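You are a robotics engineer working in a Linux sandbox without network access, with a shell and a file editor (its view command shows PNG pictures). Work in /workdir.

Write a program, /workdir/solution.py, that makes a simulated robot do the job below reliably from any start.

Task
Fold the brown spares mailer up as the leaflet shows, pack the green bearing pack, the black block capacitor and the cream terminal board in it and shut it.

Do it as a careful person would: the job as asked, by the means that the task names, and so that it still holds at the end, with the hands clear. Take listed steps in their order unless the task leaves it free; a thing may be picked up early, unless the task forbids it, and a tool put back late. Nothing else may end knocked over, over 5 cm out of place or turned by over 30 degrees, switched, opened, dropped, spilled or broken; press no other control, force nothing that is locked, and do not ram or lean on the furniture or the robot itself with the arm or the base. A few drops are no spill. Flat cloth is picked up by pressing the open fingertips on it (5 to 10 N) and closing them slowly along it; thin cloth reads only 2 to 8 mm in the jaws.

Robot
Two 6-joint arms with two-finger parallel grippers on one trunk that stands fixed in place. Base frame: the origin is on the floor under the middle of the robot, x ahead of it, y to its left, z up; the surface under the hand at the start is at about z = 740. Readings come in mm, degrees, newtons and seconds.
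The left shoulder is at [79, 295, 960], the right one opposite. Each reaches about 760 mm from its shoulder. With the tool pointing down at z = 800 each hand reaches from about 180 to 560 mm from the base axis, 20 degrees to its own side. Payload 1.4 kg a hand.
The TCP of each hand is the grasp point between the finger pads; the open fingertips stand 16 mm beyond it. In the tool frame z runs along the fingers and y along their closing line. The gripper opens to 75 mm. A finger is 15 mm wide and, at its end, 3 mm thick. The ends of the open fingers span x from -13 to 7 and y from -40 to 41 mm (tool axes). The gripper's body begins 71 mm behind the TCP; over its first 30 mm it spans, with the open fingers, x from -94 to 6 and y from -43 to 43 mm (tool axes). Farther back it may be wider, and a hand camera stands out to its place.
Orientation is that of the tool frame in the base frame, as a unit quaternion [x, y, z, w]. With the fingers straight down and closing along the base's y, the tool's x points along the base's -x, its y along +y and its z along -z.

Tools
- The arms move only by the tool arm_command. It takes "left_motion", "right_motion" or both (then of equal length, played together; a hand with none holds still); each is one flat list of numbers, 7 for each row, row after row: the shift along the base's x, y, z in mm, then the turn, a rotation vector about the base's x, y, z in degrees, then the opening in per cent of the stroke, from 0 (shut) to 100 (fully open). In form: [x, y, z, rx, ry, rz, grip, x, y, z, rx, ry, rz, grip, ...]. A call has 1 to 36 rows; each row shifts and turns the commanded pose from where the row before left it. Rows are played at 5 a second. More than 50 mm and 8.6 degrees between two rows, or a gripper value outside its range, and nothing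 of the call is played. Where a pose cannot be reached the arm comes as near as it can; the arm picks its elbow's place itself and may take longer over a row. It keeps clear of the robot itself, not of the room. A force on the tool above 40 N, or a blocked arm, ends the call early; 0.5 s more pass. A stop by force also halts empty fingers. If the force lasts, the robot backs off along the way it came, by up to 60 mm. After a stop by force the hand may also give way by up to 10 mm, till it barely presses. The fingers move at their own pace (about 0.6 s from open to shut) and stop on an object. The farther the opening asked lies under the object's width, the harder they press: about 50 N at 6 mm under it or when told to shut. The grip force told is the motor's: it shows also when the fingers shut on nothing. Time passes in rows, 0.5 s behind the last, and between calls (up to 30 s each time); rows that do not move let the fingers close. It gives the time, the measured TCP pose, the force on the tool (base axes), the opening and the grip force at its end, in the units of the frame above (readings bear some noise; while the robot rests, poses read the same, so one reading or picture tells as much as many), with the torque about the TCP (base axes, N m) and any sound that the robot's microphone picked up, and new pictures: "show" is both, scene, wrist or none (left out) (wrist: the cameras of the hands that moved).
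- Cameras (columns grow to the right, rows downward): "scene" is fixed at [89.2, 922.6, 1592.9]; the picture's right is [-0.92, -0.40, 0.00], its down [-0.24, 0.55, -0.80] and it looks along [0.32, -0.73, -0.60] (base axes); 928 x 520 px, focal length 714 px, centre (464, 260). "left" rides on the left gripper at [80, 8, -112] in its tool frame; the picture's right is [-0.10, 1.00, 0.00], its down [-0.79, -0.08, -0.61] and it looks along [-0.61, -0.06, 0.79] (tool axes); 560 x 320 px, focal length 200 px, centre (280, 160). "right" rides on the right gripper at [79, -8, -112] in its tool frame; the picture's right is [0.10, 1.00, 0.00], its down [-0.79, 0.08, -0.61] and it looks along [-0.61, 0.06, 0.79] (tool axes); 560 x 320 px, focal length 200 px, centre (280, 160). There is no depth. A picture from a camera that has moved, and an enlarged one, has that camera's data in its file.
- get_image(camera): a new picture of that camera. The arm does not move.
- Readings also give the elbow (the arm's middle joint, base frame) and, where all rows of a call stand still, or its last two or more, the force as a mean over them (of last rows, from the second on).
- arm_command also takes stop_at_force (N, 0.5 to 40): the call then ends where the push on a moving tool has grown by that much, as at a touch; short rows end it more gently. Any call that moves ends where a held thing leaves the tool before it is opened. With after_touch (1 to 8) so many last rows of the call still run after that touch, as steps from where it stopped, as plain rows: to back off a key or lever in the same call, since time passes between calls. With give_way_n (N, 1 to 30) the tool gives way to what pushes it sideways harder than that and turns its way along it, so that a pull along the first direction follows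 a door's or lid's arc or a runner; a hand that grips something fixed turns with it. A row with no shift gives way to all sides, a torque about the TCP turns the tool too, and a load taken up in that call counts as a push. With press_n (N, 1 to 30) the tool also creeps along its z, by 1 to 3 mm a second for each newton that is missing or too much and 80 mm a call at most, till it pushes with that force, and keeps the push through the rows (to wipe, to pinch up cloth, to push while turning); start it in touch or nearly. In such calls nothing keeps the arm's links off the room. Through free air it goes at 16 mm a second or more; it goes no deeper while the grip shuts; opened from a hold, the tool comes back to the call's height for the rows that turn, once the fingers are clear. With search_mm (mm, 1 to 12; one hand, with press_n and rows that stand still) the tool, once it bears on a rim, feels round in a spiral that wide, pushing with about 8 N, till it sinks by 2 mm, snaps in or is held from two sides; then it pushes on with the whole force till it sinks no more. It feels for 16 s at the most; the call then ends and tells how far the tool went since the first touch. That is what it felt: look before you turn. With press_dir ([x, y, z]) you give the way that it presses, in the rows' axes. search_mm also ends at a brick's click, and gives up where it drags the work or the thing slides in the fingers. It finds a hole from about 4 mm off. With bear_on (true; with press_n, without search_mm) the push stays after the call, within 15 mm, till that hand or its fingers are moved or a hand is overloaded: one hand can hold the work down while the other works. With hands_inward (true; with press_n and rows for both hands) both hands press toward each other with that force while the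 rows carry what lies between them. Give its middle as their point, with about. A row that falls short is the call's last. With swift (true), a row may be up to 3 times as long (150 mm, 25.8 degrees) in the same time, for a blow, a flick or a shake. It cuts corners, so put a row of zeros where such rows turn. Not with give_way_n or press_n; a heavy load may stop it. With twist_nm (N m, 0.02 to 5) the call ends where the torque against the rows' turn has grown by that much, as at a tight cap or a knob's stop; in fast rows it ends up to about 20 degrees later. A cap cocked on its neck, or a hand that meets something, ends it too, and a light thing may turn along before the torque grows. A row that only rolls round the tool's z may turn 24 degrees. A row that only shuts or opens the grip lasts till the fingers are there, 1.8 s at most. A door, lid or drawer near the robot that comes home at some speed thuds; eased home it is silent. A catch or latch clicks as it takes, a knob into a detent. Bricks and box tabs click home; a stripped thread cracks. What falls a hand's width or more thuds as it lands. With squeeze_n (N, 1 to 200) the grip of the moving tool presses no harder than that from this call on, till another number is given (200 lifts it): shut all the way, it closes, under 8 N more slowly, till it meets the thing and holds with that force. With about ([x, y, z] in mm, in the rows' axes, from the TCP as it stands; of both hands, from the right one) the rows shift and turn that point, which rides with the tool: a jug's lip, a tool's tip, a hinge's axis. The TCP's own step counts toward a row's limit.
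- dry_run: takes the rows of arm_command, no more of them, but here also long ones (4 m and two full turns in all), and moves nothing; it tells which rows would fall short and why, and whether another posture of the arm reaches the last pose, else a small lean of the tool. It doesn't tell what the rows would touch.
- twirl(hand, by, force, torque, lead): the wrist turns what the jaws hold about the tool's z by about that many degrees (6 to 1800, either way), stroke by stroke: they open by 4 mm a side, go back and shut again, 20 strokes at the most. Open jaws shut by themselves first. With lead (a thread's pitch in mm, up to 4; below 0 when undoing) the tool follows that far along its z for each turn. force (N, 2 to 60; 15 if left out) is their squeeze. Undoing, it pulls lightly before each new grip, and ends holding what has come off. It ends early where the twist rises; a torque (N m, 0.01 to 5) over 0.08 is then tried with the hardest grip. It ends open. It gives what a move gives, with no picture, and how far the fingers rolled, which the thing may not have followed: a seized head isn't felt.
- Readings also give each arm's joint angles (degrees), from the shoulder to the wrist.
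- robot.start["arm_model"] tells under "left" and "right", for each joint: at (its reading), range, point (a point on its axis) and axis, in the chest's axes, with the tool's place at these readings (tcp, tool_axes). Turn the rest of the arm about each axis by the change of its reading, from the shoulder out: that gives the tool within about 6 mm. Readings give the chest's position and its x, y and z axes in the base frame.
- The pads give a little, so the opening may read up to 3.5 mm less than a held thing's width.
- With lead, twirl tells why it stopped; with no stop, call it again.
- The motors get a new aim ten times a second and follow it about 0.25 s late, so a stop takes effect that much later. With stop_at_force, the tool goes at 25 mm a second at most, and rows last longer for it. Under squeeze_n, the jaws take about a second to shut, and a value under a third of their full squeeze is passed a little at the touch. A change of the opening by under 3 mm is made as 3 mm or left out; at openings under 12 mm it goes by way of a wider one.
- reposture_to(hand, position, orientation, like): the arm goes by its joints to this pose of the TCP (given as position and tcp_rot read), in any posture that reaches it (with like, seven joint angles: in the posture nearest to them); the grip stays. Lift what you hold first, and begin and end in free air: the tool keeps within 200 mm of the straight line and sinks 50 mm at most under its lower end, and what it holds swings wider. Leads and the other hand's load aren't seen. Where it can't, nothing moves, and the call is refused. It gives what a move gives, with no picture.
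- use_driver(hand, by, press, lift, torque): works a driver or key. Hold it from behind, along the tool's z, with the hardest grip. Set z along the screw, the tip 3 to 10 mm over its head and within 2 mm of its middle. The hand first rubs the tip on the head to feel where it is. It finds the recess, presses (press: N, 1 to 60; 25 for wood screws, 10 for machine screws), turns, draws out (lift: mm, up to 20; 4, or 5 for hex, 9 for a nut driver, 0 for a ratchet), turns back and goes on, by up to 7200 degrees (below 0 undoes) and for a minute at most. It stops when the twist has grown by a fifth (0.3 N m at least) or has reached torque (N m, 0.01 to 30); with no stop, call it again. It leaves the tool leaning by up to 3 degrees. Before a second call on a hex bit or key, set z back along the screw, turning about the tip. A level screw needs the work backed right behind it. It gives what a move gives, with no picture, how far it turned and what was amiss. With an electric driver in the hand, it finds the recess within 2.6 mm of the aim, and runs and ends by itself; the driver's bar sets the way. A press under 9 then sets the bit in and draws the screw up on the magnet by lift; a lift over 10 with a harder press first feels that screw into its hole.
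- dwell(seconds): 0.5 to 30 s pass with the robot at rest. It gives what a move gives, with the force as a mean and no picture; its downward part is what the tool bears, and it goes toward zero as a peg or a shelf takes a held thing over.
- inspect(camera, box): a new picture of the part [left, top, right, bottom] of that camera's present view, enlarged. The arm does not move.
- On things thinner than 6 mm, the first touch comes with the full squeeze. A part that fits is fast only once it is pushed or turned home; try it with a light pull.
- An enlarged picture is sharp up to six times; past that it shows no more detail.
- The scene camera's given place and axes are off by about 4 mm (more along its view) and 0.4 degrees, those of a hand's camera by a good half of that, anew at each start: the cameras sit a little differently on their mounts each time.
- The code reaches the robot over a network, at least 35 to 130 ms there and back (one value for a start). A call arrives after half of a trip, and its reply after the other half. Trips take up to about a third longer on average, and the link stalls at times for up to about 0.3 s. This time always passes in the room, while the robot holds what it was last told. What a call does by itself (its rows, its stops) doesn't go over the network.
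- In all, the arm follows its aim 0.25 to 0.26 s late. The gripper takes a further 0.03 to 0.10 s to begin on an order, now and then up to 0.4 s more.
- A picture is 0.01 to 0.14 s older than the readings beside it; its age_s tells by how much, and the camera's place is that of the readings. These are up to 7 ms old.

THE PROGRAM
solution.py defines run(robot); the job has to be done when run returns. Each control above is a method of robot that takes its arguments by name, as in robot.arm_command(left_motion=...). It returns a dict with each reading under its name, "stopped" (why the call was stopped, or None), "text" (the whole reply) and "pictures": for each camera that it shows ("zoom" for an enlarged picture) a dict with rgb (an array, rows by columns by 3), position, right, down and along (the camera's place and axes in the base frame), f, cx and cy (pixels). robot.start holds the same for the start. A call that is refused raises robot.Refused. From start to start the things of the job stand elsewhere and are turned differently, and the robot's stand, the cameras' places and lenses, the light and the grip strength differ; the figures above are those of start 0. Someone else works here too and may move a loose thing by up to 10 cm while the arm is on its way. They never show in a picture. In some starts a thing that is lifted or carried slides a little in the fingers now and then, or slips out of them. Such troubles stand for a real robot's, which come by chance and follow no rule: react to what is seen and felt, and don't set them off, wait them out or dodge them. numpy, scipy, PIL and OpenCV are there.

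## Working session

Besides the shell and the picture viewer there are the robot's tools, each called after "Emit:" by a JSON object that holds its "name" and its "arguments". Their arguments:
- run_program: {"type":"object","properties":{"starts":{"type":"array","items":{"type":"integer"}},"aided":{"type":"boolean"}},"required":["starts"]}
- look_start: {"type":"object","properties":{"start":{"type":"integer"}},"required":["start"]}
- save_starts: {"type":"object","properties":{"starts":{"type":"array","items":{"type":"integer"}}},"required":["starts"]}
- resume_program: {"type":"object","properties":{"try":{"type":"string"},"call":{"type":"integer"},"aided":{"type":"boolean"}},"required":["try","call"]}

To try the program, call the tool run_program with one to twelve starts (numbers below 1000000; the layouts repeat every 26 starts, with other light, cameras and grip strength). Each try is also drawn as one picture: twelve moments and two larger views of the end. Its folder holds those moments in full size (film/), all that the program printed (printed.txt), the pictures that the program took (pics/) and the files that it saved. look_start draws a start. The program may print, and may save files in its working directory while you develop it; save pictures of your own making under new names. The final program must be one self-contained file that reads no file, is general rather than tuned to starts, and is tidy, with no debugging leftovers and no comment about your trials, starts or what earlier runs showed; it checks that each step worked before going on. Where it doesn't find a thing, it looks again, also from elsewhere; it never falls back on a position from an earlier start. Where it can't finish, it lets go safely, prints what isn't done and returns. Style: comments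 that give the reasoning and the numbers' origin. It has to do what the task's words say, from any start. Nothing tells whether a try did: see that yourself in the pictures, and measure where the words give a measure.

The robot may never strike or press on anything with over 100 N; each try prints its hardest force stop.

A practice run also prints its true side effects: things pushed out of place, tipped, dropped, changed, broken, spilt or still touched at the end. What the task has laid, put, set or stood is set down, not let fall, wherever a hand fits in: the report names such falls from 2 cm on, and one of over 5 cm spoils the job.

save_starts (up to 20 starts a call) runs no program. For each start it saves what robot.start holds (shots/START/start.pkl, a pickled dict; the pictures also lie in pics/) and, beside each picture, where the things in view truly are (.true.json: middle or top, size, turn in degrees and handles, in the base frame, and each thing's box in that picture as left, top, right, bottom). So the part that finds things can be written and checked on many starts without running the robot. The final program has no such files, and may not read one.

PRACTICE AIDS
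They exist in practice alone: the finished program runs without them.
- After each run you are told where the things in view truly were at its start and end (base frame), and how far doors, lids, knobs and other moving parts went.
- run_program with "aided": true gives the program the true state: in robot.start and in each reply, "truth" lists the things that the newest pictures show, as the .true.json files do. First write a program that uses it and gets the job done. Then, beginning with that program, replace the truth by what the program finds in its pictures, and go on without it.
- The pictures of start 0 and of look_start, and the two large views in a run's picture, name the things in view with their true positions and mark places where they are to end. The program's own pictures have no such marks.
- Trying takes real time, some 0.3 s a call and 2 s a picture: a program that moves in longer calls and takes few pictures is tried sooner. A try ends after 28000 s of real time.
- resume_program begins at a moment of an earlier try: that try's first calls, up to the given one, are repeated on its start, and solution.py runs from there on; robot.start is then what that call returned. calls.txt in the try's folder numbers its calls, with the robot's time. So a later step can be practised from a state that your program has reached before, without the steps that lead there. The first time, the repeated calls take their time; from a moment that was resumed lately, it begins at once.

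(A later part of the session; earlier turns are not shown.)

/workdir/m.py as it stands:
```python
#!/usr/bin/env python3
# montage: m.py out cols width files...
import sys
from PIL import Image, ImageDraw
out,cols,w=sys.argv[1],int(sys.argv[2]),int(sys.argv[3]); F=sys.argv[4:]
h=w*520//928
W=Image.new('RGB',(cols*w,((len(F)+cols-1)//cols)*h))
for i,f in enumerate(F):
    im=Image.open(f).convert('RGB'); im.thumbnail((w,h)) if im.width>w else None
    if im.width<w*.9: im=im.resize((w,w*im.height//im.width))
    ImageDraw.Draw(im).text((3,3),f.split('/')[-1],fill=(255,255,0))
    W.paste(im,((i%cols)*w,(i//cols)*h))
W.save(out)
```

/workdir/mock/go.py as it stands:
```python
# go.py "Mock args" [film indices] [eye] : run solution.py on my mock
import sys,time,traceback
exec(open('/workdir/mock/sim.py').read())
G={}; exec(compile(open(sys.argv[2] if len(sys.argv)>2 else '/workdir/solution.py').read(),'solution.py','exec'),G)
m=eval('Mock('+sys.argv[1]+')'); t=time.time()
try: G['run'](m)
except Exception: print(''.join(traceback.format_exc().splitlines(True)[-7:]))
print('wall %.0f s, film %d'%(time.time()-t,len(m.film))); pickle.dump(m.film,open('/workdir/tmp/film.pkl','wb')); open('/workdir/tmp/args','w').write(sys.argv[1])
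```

Emit:
{"name": "resume_program", "arguments": {"try": "051_start18", "call": 277, "aided": true}}

```text
start 18: the program ran to its end; ended at 562 s after 42 calls; force stops 0; side effects: none; picture: runs/052_start18/film.png
truly, at the start (base frame, mm): brown spares mailer middle [469.0, -72.0, 741.0], turned -87.0 degrees; green bearing pack middle [523.0, 262.0, 749.0], turned -70.0 degrees; brown spares mailer inside top [473.0, -72.0, 743.0], turned -87.0 degrees; black block capacitor middle [696.0, 104.0, 750.0], turned 13.0 degrees; cream terminal board middle [407.0, -386.0, 751.0], turned -152.0 degrees; brown spares mailer right front ear middle [391.0, -186.0, 741.0], turned to -0.0 degrees (shut 90.0, open 0.0); brown spares mailer front wall middle [384.0, -76.0, 741.0], turned to 0.0 degrees (shut 90.0, open 0.0); brown spares mailer right outer wall middle [475.0, -189.0, 741.0], turned to -0.0 degrees (shut 90.0, open 0.0); brown spares mailer left front ear middle [380.0, 33.0, 741.0], turned to -0.0 degrees (shut 90.0, open 0.0); brown spares mailer right wall top middle [477.0, -222.0, 741.0], turned to 0.0 degrees (shut 90.0, open 0.0); brown spares mailer right inner wall middle [478.0, -254.0, 741.0], turned to 0.0 degrees (shut 90.0, open 0.0); brown spares mailer left outer wall middle [463.0, 45.0, 741.0], turned to -0.0 degrees (shut 90.0, open 0.0); brown spares mailer right back ear middle [559.0, -178.0, 741.0], turned to 0.0 degrees (shut 90.0, open 0.0); brown spares mailer back wall middle [555.0, -68.0, 741.0], turned to -0.0 degrees (shut 90.0, open 0.0); brown spares mailer left wall top middle [462.0, 78.0, 741.0], turned to 0.0 degrees (shut 90.0, open 0.0); brown spares mailer left inner wall middle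 [460.0, 109.0, 741.0], turned to 0.0 degrees (shut 90.0, open 0.0)
truly, at the end (base frame, mm): brown spares mailer middle [390.0, 7.0, 741.0], turned -83.0 degrees; green bearing pack middle [383.0, 54.0, 752.0], turned -172.0 degrees; brown spares mailer inside top [394.0, 7.0, 743.0], turned -83.0 degrees; black block capacitor middle [390.0, -2.0, 753.0], turned -171.0 degrees; cream terminal board middle [397.0, -41.0, 754.0], turned 7.0 degrees; brown spares mailer left wall top middle [379.0, 91.0, 800.0], turned to 83.4 degrees (shut 90.0, open 0.0); brown spares mailer left outer wall middle [379.0, 94.0, 771.0], turned to 89.6 degrees (shut 90.0, open 0.0); brown spares mailer right wall top middle [401.0, -78.0, 800.0], turned to 83.0 degrees (shut 90.0, open 0.0); brown spares mailer left inner wall middle [380.0, 87.0, 772.0], turned to 95.8 degrees (shut 90.0, open 0.0); brown spares mailer left lid wing middle [381.0, 82.0, 776.0], turned to 93.1 degrees (shut 90.0, open 0.0); brown spares mailer right outer wall middle [401.0, -81.0, 771.0], turned to 89.6 degrees (shut 90.0, open 0.0); brown spares mailer right inner wall middle [400.0, -74.0, 772.0], turned to 96.3 degrees (shut 90.0, open 0.0); brown spares mailer right lid wing middle [400.0, -68.0, 776.0], turned to 93.6 degrees (shut 90.0, open 0.0); brown spares mailer front wall middle [334.0, -1.0, 770.0], turned to 89.3 degrees (shut 90.0, open 0.0); brown spares mailer lid middle [391.0, 7.0, 797.0], turned to 91.4 degrees (shut 90.0, open 0.0); brown spares mailer tuck flap middle [337.0, 0.0, 769.0], turned to 88.2 degrees (shut 90.0, open 0.0)
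truly, parts that move: brown spares mailer right front ear turns from 90 (shut) to 0 (open) degrees: -0 at the start, -0 to 89.5 on the way, 89.5 at the end; brown spares mailer front wall turns from 90 (shut) to 0 (open) degrees: 0 at the start, 0 to 89.6 on the way, 89.3 at the end; brown spares mailer right outer wall turns from 90 (shut) to 0 (open) degrees: -0 at the start, -0 to 89.7 on the way, 89.6 at the end; brown spares mailer left front ear turns from 90 (shut) to 0 (open) degrees: -0 at the start, -0 to 89.5 on the way, 89.5 at the end; brown spares mailer right wall top turns from 90 (shut) to 0 (open) degrees: 0 at the start, 0 to 83.2 on the way, 83 at the end; brown spares mailer right inner wall turns from 90 (shut) to 0 (open) degrees: 0 at the start, 0 to 97.2 on the way, 96.3 at the end; brown spares mailer left outer wall turns from 90 (shut) to 0 (open) degrees: -0 at the start, -0 to 89.7 on the way, 89.6 at the end; brown spares mailer right back ear turns from 90 (shut) to 0 (open) degrees: 0 at the start, 0 to 0 on the way, 0 at the end
 tuck98
      r tip [  1.9  -8.6 134.4] miss [ 1.4 -1.2 -1.8] F [-0.   1.7 -4.1] read [-2.5  8.3 -0.8] dq [-0.   0.1  0.2  0.1  0.1 -0.2]
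        miss [ 0.  -0.2  0.7] lead [-0.  -2.5 -2.4]
[31 113] c292 t525 box(390,7,-83,tilt0) tuck116
      r tip [  2.2  -0.3 122.4] miss [ 1.1 -2.8 -1.7] F [ 0.1  2.  -3.7] read [-1.9  9.1 -2. ] dq [ 0.   0.2  0.   0.7 -0.1 -0.5]
        miss [ 0.   0.1 -2.6] lead [-0.  -2.7 -1.9]
        miss [-0.  -0.7 -2.2] lead [-0.  -2.7 -3.8]
[36] c295 t527 box(390,7,-83,tilt0) 
      r tip [  1.6  -4.7 117.1] miss [ 1.8 -3.3 -5.9] F [-0.6  1.3 -6. ] read [ 0.4  1.7 -5.8] dq [ 0.2  0.3  0.7 -0.2  0.3 -0.2]
        miss [ 0.  -0.3  1.1] lead [-0.  -3.2 -5.3]
[45] c297 t528 box(390,7,-83,tilt0) lid44 tuck118
      r tip [  0.5 -13.  103.3] miss [ 2.9 -3.4 -4.2] F [ 0.1  0.8 -3.6] read [ 3.8 -6.  -1.9] dq [0.1 0.3 0.2 0.5 0.4 0.3]
        miss [-0.  -0.3  0.5] lead [-0.  -3.4 -4.5]
[53] c299 t529 box(390,7,-83,tilt0) lid53 RFE90
      r tip [  0.5 -18.6  93.6] miss [ 2.9 -3.7 -4. ] F [ 0.2  0.6 -2.7] read [ 3.7 -5.3 -1.1] dq [0.2 0.2 0.3 0.5 0.4 0.3]
        miss [ 0.   0.2 -0.4] lead [ 0.  -3.6 -4.1]
[60] c301 t530 box(390,7,-83,tilt0) lid59
      r tip [  0.3 -22.7  85. ] miss [ 3.  -3.4 -4.6] F [ 0.3  0.3 -1.8] read [ 3.1 -4.6 -0.9] dq [0.3 0.2 0.6 0.  0.6 0.1]
        miss [0.  0.4 0.5] lead [ 0.  -3.4 -4.4]
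[65] c303 t531 box(390,7,-83,tilt0) lid64
      r tip [  0.5 -24.9  77. ] miss [ 2.8 -3.  -3.9] F [ 0.9 -1.   0.4] read [-0.5  0.2 -6.6] dq [ 0.3  0.2  0.6 -0.2  0.7 -0. ]
[70] c305 t533 box(390,7,-83,tilt0) lid73 tuck107
      r tip [  1.2 -29.3  70.8] miss [ 2.1 -2.8 -0.1] F [-0.1 -0.2 -6.3] read [-2.4  2.9 -3.4] dq [-0.1 -0.5  0.5  0.3 -0.3  0. ]
[75] c307 t534 box(390,7,-83,tilt0) lid78 tuck99
      r tip [  1.9 -36.1  67.2] miss [ 1.5 -3.9  1.3] F [ 0.7 -1.9 -3. ] read [-2.7  4.2 -3.7] dq [ 0.1 -0.5  0.1  1.1 -0.1  0.1]
[82] c309 t535 box(390,7,-83,tilt0) lid86 tuck94
      r tip [  2.6 -41.6  64.1] miss [ 0.7 -5.8  1.5] F [ 0.5 -1.9 -2.9] read [-2.7  3.9 -2.4] dq [ 0.1 -0.4  0.1  1.3 -0.6  0. ]
[91] c311 t536 box(390,7,-83,tilt0) lid91 tuck88
      r tip [  2.3 -41.3  60.7] miss [ 1.  -6.8 -3. ] F [-0.2 -1.3 -5.2] read [-1.6  5.3 -4.8] dq [ 0.1  0.2  0.3  0.8 -0.7 -0.2]
[shut] c314 t537 box(390,7,-83,tilt0) 
      r tip [  3.  -41.6  60.3] miss [ 0.4 -6.5 -2.7] F [ -0.7  -0.2 -10.9] read [-0.7  3.6 -9.3] dq [ 0.2 -0.   0.7  0.1 -0.7  0.2]
[released] c317 t551 box(390,7,-83,tilt0) 
[later] c319 t562 box(390,7,-83,tilt0)
```

```bash
cd /workdir; cp -r src tmp/src_052; head -12 runs/052_start18/printed.txt | cut -c1-160; ./m.py tmp/m.png 2 900 runs/052_start18/z317.png runs/052_start18/z303.png; cat exp/flat.py | cut -c1-260
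```

```text
      green bearing pack [-47.5  -1.2  12. ] yaw -89 tilt 0
      black block capacitor [ 8.9 -1.1 13. ] yaw -88 tilt 0
      cream terminal board [48.5  1.1 14. ] yaw 90 tilt 0
[] c278 t511 box(390,7,-83,tilt0) LBE90 LFE90 LIW96 LLW93 LOW90 LWT83 RIW96 RLW94 ROW90 RWT83 tuck54
        miss [-0.  -3.5 -3.1] lead [0. 0. 0.]
        miss [-0.  -3.5 -2.6] lead [-0.  -2.5 -2.2]
        miss [ 0.   0.  -0.3] lead [ 0.  -4.9 -4. ]
        miss [-0.  -2.1 -1.3] lead [ 0.  -4.9 -4.2]
[22 75] c286 t521 box(390,7,-83,tilt0) BW91 FW90 lid20 tuck78
      r tip [ -0.2   2.9 169.7] miss [ 3.6 -7.  -5.5] F [ 0.2 -0.3 -3. ] read [ 3.9 -7.1 -3.4] dq [ 0.1  0.2  0.4  1.4 -0.2 -0. ]
        miss [0.  0.9 1.8] lead [-0.  -6.4 -5.1]
[25 89] c288 t522 box(390,7,-83,tilt0) lid28 tuck91
import cv2
from scipy.ndimage import map_coordinates
HALF=[(0,-103.8),(5.2,-105.2),(9.1,-109),(10.5,-114.3),(85,-114.3),(85,-112.4),(112.5,-110.4),(137.3,-96.4),(137.3,-64),(133.3,-60),(88,-60),(88,-57.9),(146.3,-57.9),(146.3,-54),(209,-50.8),(209,-40.5),(212,-38.5),(212,-21),(209,-19),
 (209,19),(212,21),(212,38.5),(209,40.5),(209,50.8),(146.3,54),(146.3,57.9),(88,57.9),(88,60),(133.3,60),(137.3,64),(137.3,96.4),(112.5,110.4),(85,112.4),(85,114.5),(77,114.5),(77,117.3),(85,118.8),(93,122.5),(101,128.5),(109,138),(117,149.5),(125.8,163.5),(12
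OUT=np.array(HALF+[(-x,y) for x,y in HALF[-2:0:-1]],float)
def samples(poly,step=4,minlen=6):
    P=[];T=[]
    for a,b in zip(poly,np.roll(poly,-1,0)):
        L=np.linalg.norm(b-a)
        if L<minlen: continue
        n=max(1,int((L-3)/step))
        for k in range(n): P.append(a+(b-a)*((1.5+(L-3)*(k+.5)/n)/L)); T.append((b-a)/L)
    return np.array(P),np.array(T)
SP,ST=samples(OUT)
keep=~((np.abs(np.abs(SP[:,1])-59)<1.5)&(np.abs(SP[:,0])<138))
SP,ST=SP[keep],ST[keep]
def cardness(rgb):
    f=rgb.astype('f4'); return cv2.GaussianBlur(f[...,0]-0.5*f[...,1]-0.5*f[...,2]+0.25*f[...,0],(0,0),0.7)
def fit_cam(pic,Pw,Tw,p,C,radii=(24,24,16,16,10,10,6,4,3,2,2,2)):
    img=cardness(pic['rgb']); H,W=img.shape; f,cx,cy=pic['f'],pic['cx'],pic['cy']
    def proj(X):
        d=(X-p)@C; return np.c_[cx+f*d[:,0]/d[:,2],cy+f*d[:,1]/d[:,2]],d
    for rad in radii:
        uv,d=proj(Pw); t=proj(Pw+Tw*.5)[0]-uv; t/=np.linalg.norm(t,axis=1)[:,None]; n=np.c_[-t[:,1],t[:,0]]
        ok=(d[:,2]>30)&(uv[:,0]>3)&(uv[:,0]<W-3)&(uv[:,1]>3)&(uv[:,1]<H-3)
        s=np.arange(-rad-1,rad+1.01,.5)
        S=uv[:,None]+n[:,None]*s[None,:,None]
        prof=map_coordinates(img,[S[...,1]-.5,S[...,0]-.5],order=1,mode='nearest')
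        G=prof[:,:-4]-prof[:,4:]; ss=s[2:-2]
        k=np.clip(np.argmax(G*np.exp(-.5*(ss/rad/1.2)**2),1),1,len(ss)-2); i=np.arange(len(k))
        a,b,c=G[i,k-1],G[i,k],G[i,k+1]; off=ss[k]+.5*np.clip(.5*(a-c)/np.minimum(a-2*b+c,-1e-6),-1,1)
        ok&=b>12
        for it in range(4):
            u2,d=proj(Pw); r=off-((u2-uv)*n).sum(1)
            g=np.c_[n[:,0]*f/d[:,2],n[:,1]*f/d[:,2],-f*(n[:,0]*d[:,0]+n[:,1]*d[:,1])/d[:,2]**2]
            J=np.c_[-g,np.cross(g,d)]
            w=ok/(1+(r/(rad*.25))**2)**2
            x=np.linalg.solve((J.T*w)@J+np.diag([1,1,1,4e4,4e4,4e4])*rad**2*2e-3,(J.T*w)@r)
            p=p+C@x[:3]; C=C@Rot.from_rotvec(x[3:]).as_matrix()
    inl=ok&(np.abs(r)<1)
    cov=np.linalg.inv((J.T*inl)@J+1e-6*np.eye(6))*.1
    return p,C,inl.sum(),np.sqrt(np.mean(r[inl]**2)),proj(Pw)[0],inl,cov
```

View /workdir/tmp/m.png

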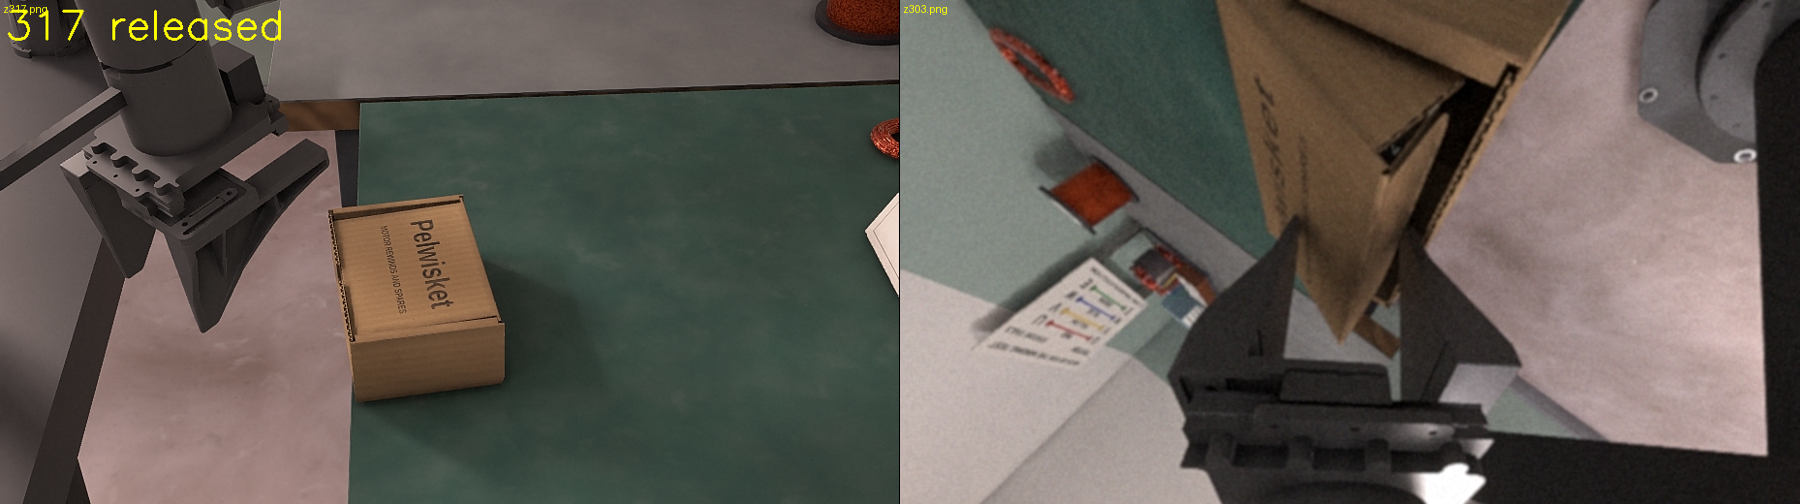

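```bash
cd /workdir; ls; wc -l src/*.py; cat b.sh mk.sh
```

```text
__pycache__
b.sh
exp
m.py
mk.sh
mock
pics
runs
shots
solution.py
src
start0
t
tmp
zm.py
   60 src/a_base.py
  268 src/b_arm.py
   83 src/c_mailer.py
   82 src/dev.py
  672 src/m_job.py
 1165 total
#!/bin/bash
# b.sh main.py : build a development solution.py
cd /workdir; cat src/[a-z]_*.py src/dev.py $1 > solution.py
#!/bin/bash
# mk.sh main.py "mock args"
cd /workdir; cat src/[a-z]_*.py src/dev.py $1 > tmp/s1.py; OMP_NUM_THREADS=1 timeout 550 python3 mock/go.py "$2" tmp/s1.py
```

```bash
cd /workdir; cat src/a_base.py src/b_arm.py
```

```text
"""Fold the spares mailer as its leaflet shows, pack the three parts and shut it.

Units are mm, degrees and newtons. The mailer's own frame has its origin on the table under the
middle of the base panel, x to the right, y toward the lid and z up.
"""
import re

import cv2
import numpy as np
from scipy.ndimage import map_coordinates
from scipy.optimize import least_squares
from scipy.spatial.transform import Rotation

X, Y, Z = np.eye(3)
TABLE = 740.0
CARD = 3.0


class Stuck(Exception):
    """A step can't be completed."""


def unit(v):
    return np.asarray(v, float) / np.linalg.norm(v)


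def cos(angle):
    return np.cos(np.radians(angle))


def sin(angle):
    return np.sin(np.radians(angle))


def wrap(angle, period=360):
    return (angle + period / 2) % period - period / 2


def turn(axis, angle):
    """Matrix of a turn about a unit axis."""
    x, y, z = axis
    cross = np.array([[0, -z, y], [z, 0, -x], [-y, x, 0]])
    return np.eye(3) + sin(angle) * cross + (1 - cos(angle)) * cross @ cross


def rotvec(matrix):
    return Rotation.from_matrix(matrix).as_rotvec(degrees=True)


def spin(vector):
    return Rotation.from_rotvec(vector, degrees=True).as_matrix()


def attitude(along, camera):
    """Tool axes with the fingers pointing `along` and the camera's side (the fingers' straight
    edge, tool x) as near to `camera` as that allows."""
    z = unit(along)
    y = unit(np.cross(z, camera))
    return np.column_stack([np.cross(y, z), y, z])


# ------------------------------------------------------------------------------------- the arms

JOINTS = [0, 1, 3, 4, 5, 6]     # the readings list a seventh joint, which is fixed
TIP = np.array([0, 0, 16.0])    # the fingertips' middle, from the TCP
OPEN = 75.0
# Each joint is a spring toward its aim, in N m per radian, and lags by its friction, in degrees
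# when it moves down or up its range. Both were identified from aims against readings.
STIFFNESS = np.array([80, 80, 80, 10, 10, 10.0])
FRICTION = np.array([[-0.3, -1.6, -0.7, -1.0, -0.75, -0.7], [0.3, 1.1, 0.8, 0.7, 0.75, 0.7]])


class OutOfReach(Stuck):
    pass


class Stopped(Stuck):
    pass


def lowest(axes):
    """How far the lowest corner of the shut fingertips lies below their middle."""
    return -min(axes[2] @ [x, y, 0] for x in (-8, 5) for y in (-2.5, 2.5))


class Arm:
    """One arm: its kinematics, its calibration and the rows that it has yet to play.

    All poses are those of the fingertips' middle. The joints are soft, so a pose is turned into
    joint angles, the lag of friction and the give under a wanted push are added to these, and the
    pose that this gives is what the robot is told.
    """

    def __init__(self, start, name):
        self.name = name
        self.side = 1 if name == "right" else -1
        model = start["arm_model"][name]
        chest = np.array([0, 0, round(start["chest position"][2], -1)])
        self.at = np.array(model["at"])[JOINTS]
        self.low, self.high = np.array(model["range"])[JOINTS].T + [[1], [-1]]
        self.points = np.array(model["point"])[JOINTS] + chest
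        self.axes = np.array([unit(model["axis"][j]) for j in JOINTS])
        self.tcp = np.array(model["tcp"]) + chest
        self.tool = Rotation.from_matrix(np.array(model["tool_axes"]).T).as_matrix()
        self.offset = np.zeros(6)       # true joint angles less their readings
        self.shift = np.zeros(3)        # true place of the arm's foot less the model's
        self.friction = FRICTION.copy()
        self.gap = OPEN
        self.read(start)
        self.restart()

    def restart(self):
        """Take the measured posture as the commanded one."""
        self.aim = self.sent = self.wanted = self.q
        self.heading = np.zeros(6)
        self.push = np.zeros(6)
        self.rows = []

    def read(self, reply):
        """Joint angles are told to 0.1 degree; the TCP's position (0.1 mm) sharpens them."""
        q = np.array(reply[self.name + "_joint angles"])[JOINTS]
        p, _, jacobian = self.chain(q)
        system = np.vstack([np.eye(6) / 0.04, np.radians(jacobian[:3]) / 0.1])
        miss = np.r_[np.zeros(6), (reply[self.name + "_position"] - p) / 0.1]
        self.q = q + np.linalg.lstsq(system, miss, rcond=None)[0]
        self.opening = reply[self.name + "_finger_gap"]

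    def chain(self, q, point=np.zeros(3)):
        """Position, axes and Jacobian of a point of the tool in the robot's own model."""
        axes, origin = np.eye(3), np.zeros(3)
        pivots, lines = [], []
        for pivot, axis, angle in zip(self.points, self.axes, q - self.at):
            pivots.append(axes @ pivot + origin)
            lines.append(axes @ axis)
            axes = axes @ turn(axis, angle)
            origin = pivots[-1] - axes @ pivot
        p = axes @ (self.tcp + self.tool @ point) + origin
        lines = np.array(lines)
        return p, axes @ self.tool, np.vstack([np.cross(lines, p - pivots).T, lines.T])

    def pose(self, q=None):
        """Where the fingertips truly are at these readings (the present ones if none)."""
        p, axes, _ = self.chain((self.q if q is None else q) + self.offset, TIP)
        return p + self.shift, axes

    def solve(self, p, axes, q=None):
        """The readings at which the fingertips truly have this pose, or None."""
        if q is None:
            out = p - self.points[0]
            q = np.array([np.degrees(np.arctan2(out[1], out[0])), 30, 90, 45, 90, 0.0])
        weight = np.array([1, 1, 1, 200, 200, 200])
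        for _ in range(30):
            here, now, jacobian = self.chain(q + self.offset, TIP)
            miss = weight * np.r_[p - self.shift - here, np.radians(rotvec(axes @ now.T))]
            if np.linalg.norm(miss) < 0.05:
                return q
            jacobian = jacobian * weight[:, None]
            step = np.degrees(np.linalg.solve(jacobian.T @ jacobian + 4 * np.eye(6),
                                              jacobian.T @ miss))
            q = np.clip(q + step * min(1, 25 / np.abs(step).max()), self.low, self.high)
        return None

    def reaches(self, p, axes, spare=4):
        """Whether the pose leaves every joint some degrees to spare for friction and pushing."""
        q = self.solve(p, axes)
        return q is not None and min((q - self.low).min(), (self.high - q).min()) > spare

    def give(self, q, push):
        """How far the aim must lead the joints for a force and moment (N mm) at the fingertips."""
        jacobian = self.chain(q + self.offset, TIP)[2]
        return np.degrees(jacobian.T @ push / 1000 / STIFFNESS)

    def step(self, q, push):
        """Queue one posture; a joint that moves is led by its friction."""
        change = q - self.wanted
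        moves = np.abs(change) > np.where(np.sign(change) == self.heading, 0, 0.15)
        self.heading = np.where(moves, np.sign(change), self.heading)
        self.wanted = np.where(moves, q, self.wanted)
        lag = np.where(self.heading > 0, self.friction[1], self.friction[0]) * (self.heading != 0)
        self.push = push
        self.command(self.wanted + lag + self.give(q, push))

    def split(self, first, last, gap):
        """The rows from one aim to the next, within a row's limits of 50 mm and 8.6 degrees."""
        (p0, axes0, _), (p1, axes1, _) = self.chain(first), self.chain(last)
        size = max(np.linalg.norm(p1 - p0) / 46, np.linalg.norm(rotvec(axes1 @ axes0.T)) / 8)
        return [(between, gap) for between in np.linspace(first, last, int(size) + 2)[1:]]

    def command(self, aim):
        aim = np.clip(aim, self.low, self.high)
        self.rows += self.split(self.aim, aim, self.gap)
        self.aim = aim

    def motion(self, count):
        """The next rows in the robot's form: shifts and turns from the last commanded pose."""
        flat = []
        for aim, gap in self.wait(count - len(self.rows)).rows[:count]:
            (p0, axes0, _), (p1, axes1, _) = self.chain(self.sent), self.chain(aim)
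            flat += [*(p1 - p0), *rotvec(axes1 @ axes0.T), np.clip(gap / OPEN, 0, 1) * 100]
            self.sent = aim
        return [float(v) for v in flat]

    def resume(self):
        """Lead from the measured posture back to the queued rows."""
        self.sent = self.q
        self.rows[:1] = self.split(self.q, *(self.rows or [(self.aim, self.gap)])[0])

    def to(self, p=None, axes=None, gap=None, push=(0, 0, 0), speed=120, by=0):
        """Queue a straight move to a pose (or `by` a shift), ending with that push."""
        p0, axes0 = self.pose(self.wanted)
        p = (p0 if p is None else p) + by
        twist = np.zeros(3) if axes is None else rotvec(axes @ axes0.T)
        push0, push = self.push, np.r_[push, 0, 0, 0][:6]
        self.gap = self.gap if gap is None else gap
        count = 1 + int(max(np.linalg.norm(p - p0) * 5 / speed, np.linalg.norm(twist) / 7,
                            np.linalg.norm((push - push0)[:3]) / 4))
        for part in np.arange(1, count + 1) / count:
            q = self.solve(p0 + (p - p0) * part, spin(twist * part) @ axes0, self.wanted)
            if q is None:
                raise OutOfReach(f"the {self.name} hand can't reach {np.round(p)}")
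            self.step(q, push0 + (push - push0) * part)
        return self

    def swing(self, p, axes, gap=None):
        """Queue a move by the joints, for free air: it never runs into a joint's limit."""
        goal = self.solve(p, axes)
        if goal is None:
            raise OutOfReach(f"the {self.name} hand can't reach {np.round(p)}")
        self.gap = self.gap if gap is None else gap
        p0, axes0 = self.pose(self.wanted)
        count = 1 + int(max(np.linalg.norm(p - p0) / 40, np.linalg.norm(rotvec(axes @ axes0.T)) / 7,
                            np.abs(goal - self.wanted).max() / 9))
        for q in np.linspace(self.wanted, goal, count + 1)[1:]:
            self.step(q, np.zeros(6))
        return self

    def back(self, distance, gap=None):
        """Queue a move back along the fingers."""
        return self.to(by=-distance * self.pose(self.wanted)[1][:, 2], gap=gap)

    def wait(self, rows=1, gap=None):
        self.gap = self.gap if gap is None else gap
        self.rows += [(self.aim, self.gap)] * rows
        return self

    def miss(self):
        return self.pose(self.wanted)[0] - self.pose()[0]

    def learn_friction(self):
        """At the end of a move in free air a joint's lag is its friction."""
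        for joint in np.flatnonzero(self.heading):
            way = self.heading[joint]
            lag = way * np.clip(way * (self.aim[joint] - self.q[joint]), 0.1, 2.8)
            self.friction[int(way > 0), joint] += 0.3 * (lag - self.friction[int(way > 0), joint])

    def correct(self):
        """Queue a nudge against what the fingertips miss. The shoulder and elbow stick most, so
        the lighter joints take the larger share; each one that moves is led by its friction."""
        give = self.give(self.wanted, self.push)
        lag = self.aim - self.q - give
        jacobian = np.radians(self.chain(self.q + self.offset, TIP)[2][:3])
        share = np.array([1, 0.25, 0.5, 1, 1, 0.3])
        shared = jacobian * share
        step = 0.5 * (self.wanted - self.q)
        step += share * np.linalg.solve(shared.T @ shared + 0.05 * np.eye(6),
                                        shared.T @ (self.miss() - jacobian @ step))
        moves = np.abs(step) * np.linalg.norm(jacobian, axis=0) > 0.35
        lead = np.where(step > 0, self.friction[1], self.friction[0])
        loaded = (np.sign(step) == np.sign(lag)) & (np.abs(lag) > 0.8 * np.abs(lead))
        self.heading = np.where(moves, np.sign(step), self.heading)
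        self.command(np.where(moves, self.q + step + np.where(loaded, lag, 0.85 * lead) + give,
                              self.aim))


class Rig:
    """Both arms, and the calls that play their queued rows."""

    def __init__(self, robot):
        self.robot = robot
        self.left, self.right = Arm(robot.start, "left"), Arm(robot.start, "right")
        self.arms = (self.left, self.right)
        self.reply = robot.start

    def other(self, arm):
        return self.left if arm is self.right else self.right

    def take(self, reply):
        self.reply = reply
        for arm in self.arms:
            arm.read(reply)
        return reply

    def meet(self):
        """Let the arm with fewer queued rows wait for the other."""
        count = max(len(arm.rows) for arm in self.arms)
        for arm in self.arms:
            arm.wait(count - len(arm.rows))

    def play(self, **options):
        """Play the queued rows of both arms together, 36 to a call.

        Card that slides between the open jaws counts as a held thing lost. Such a stop drops
        the commanded poses of both arms, so they are taken up again and the rest is played.
        """
        while busy := [arm for arm in self.arms if arm.rows]:
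            count = min(36, max(len(arm.rows) for arm in busy))
            motions = {arm.name + "_motion": arm.motion(count) for arm in busy}
            stop = self.take(self.robot.arm_command(**motions, **options))["stopped"]
            if stop and "left the tool" not in stop:
                for arm in self.arms:
                    arm.restart()
                raise Stopped(stop)
            row = re.search(r"row (\d+)", stop or "")
            for arm in self.arms:
                del arm.rows[:int(row[1]) - 1 if row else count]
                if stop:
                    arm.resume()

    def settle(self, arm, within=1.5, tries=3):
        """Play the rows and bring this hand, which is in free air, to where it is wanted."""
        self.play()
        arm.learn_friction()
        for _ in range(tries):
            if np.linalg.norm(arm.miss()) < within:
                break
            arm.correct()
            self.play()
```

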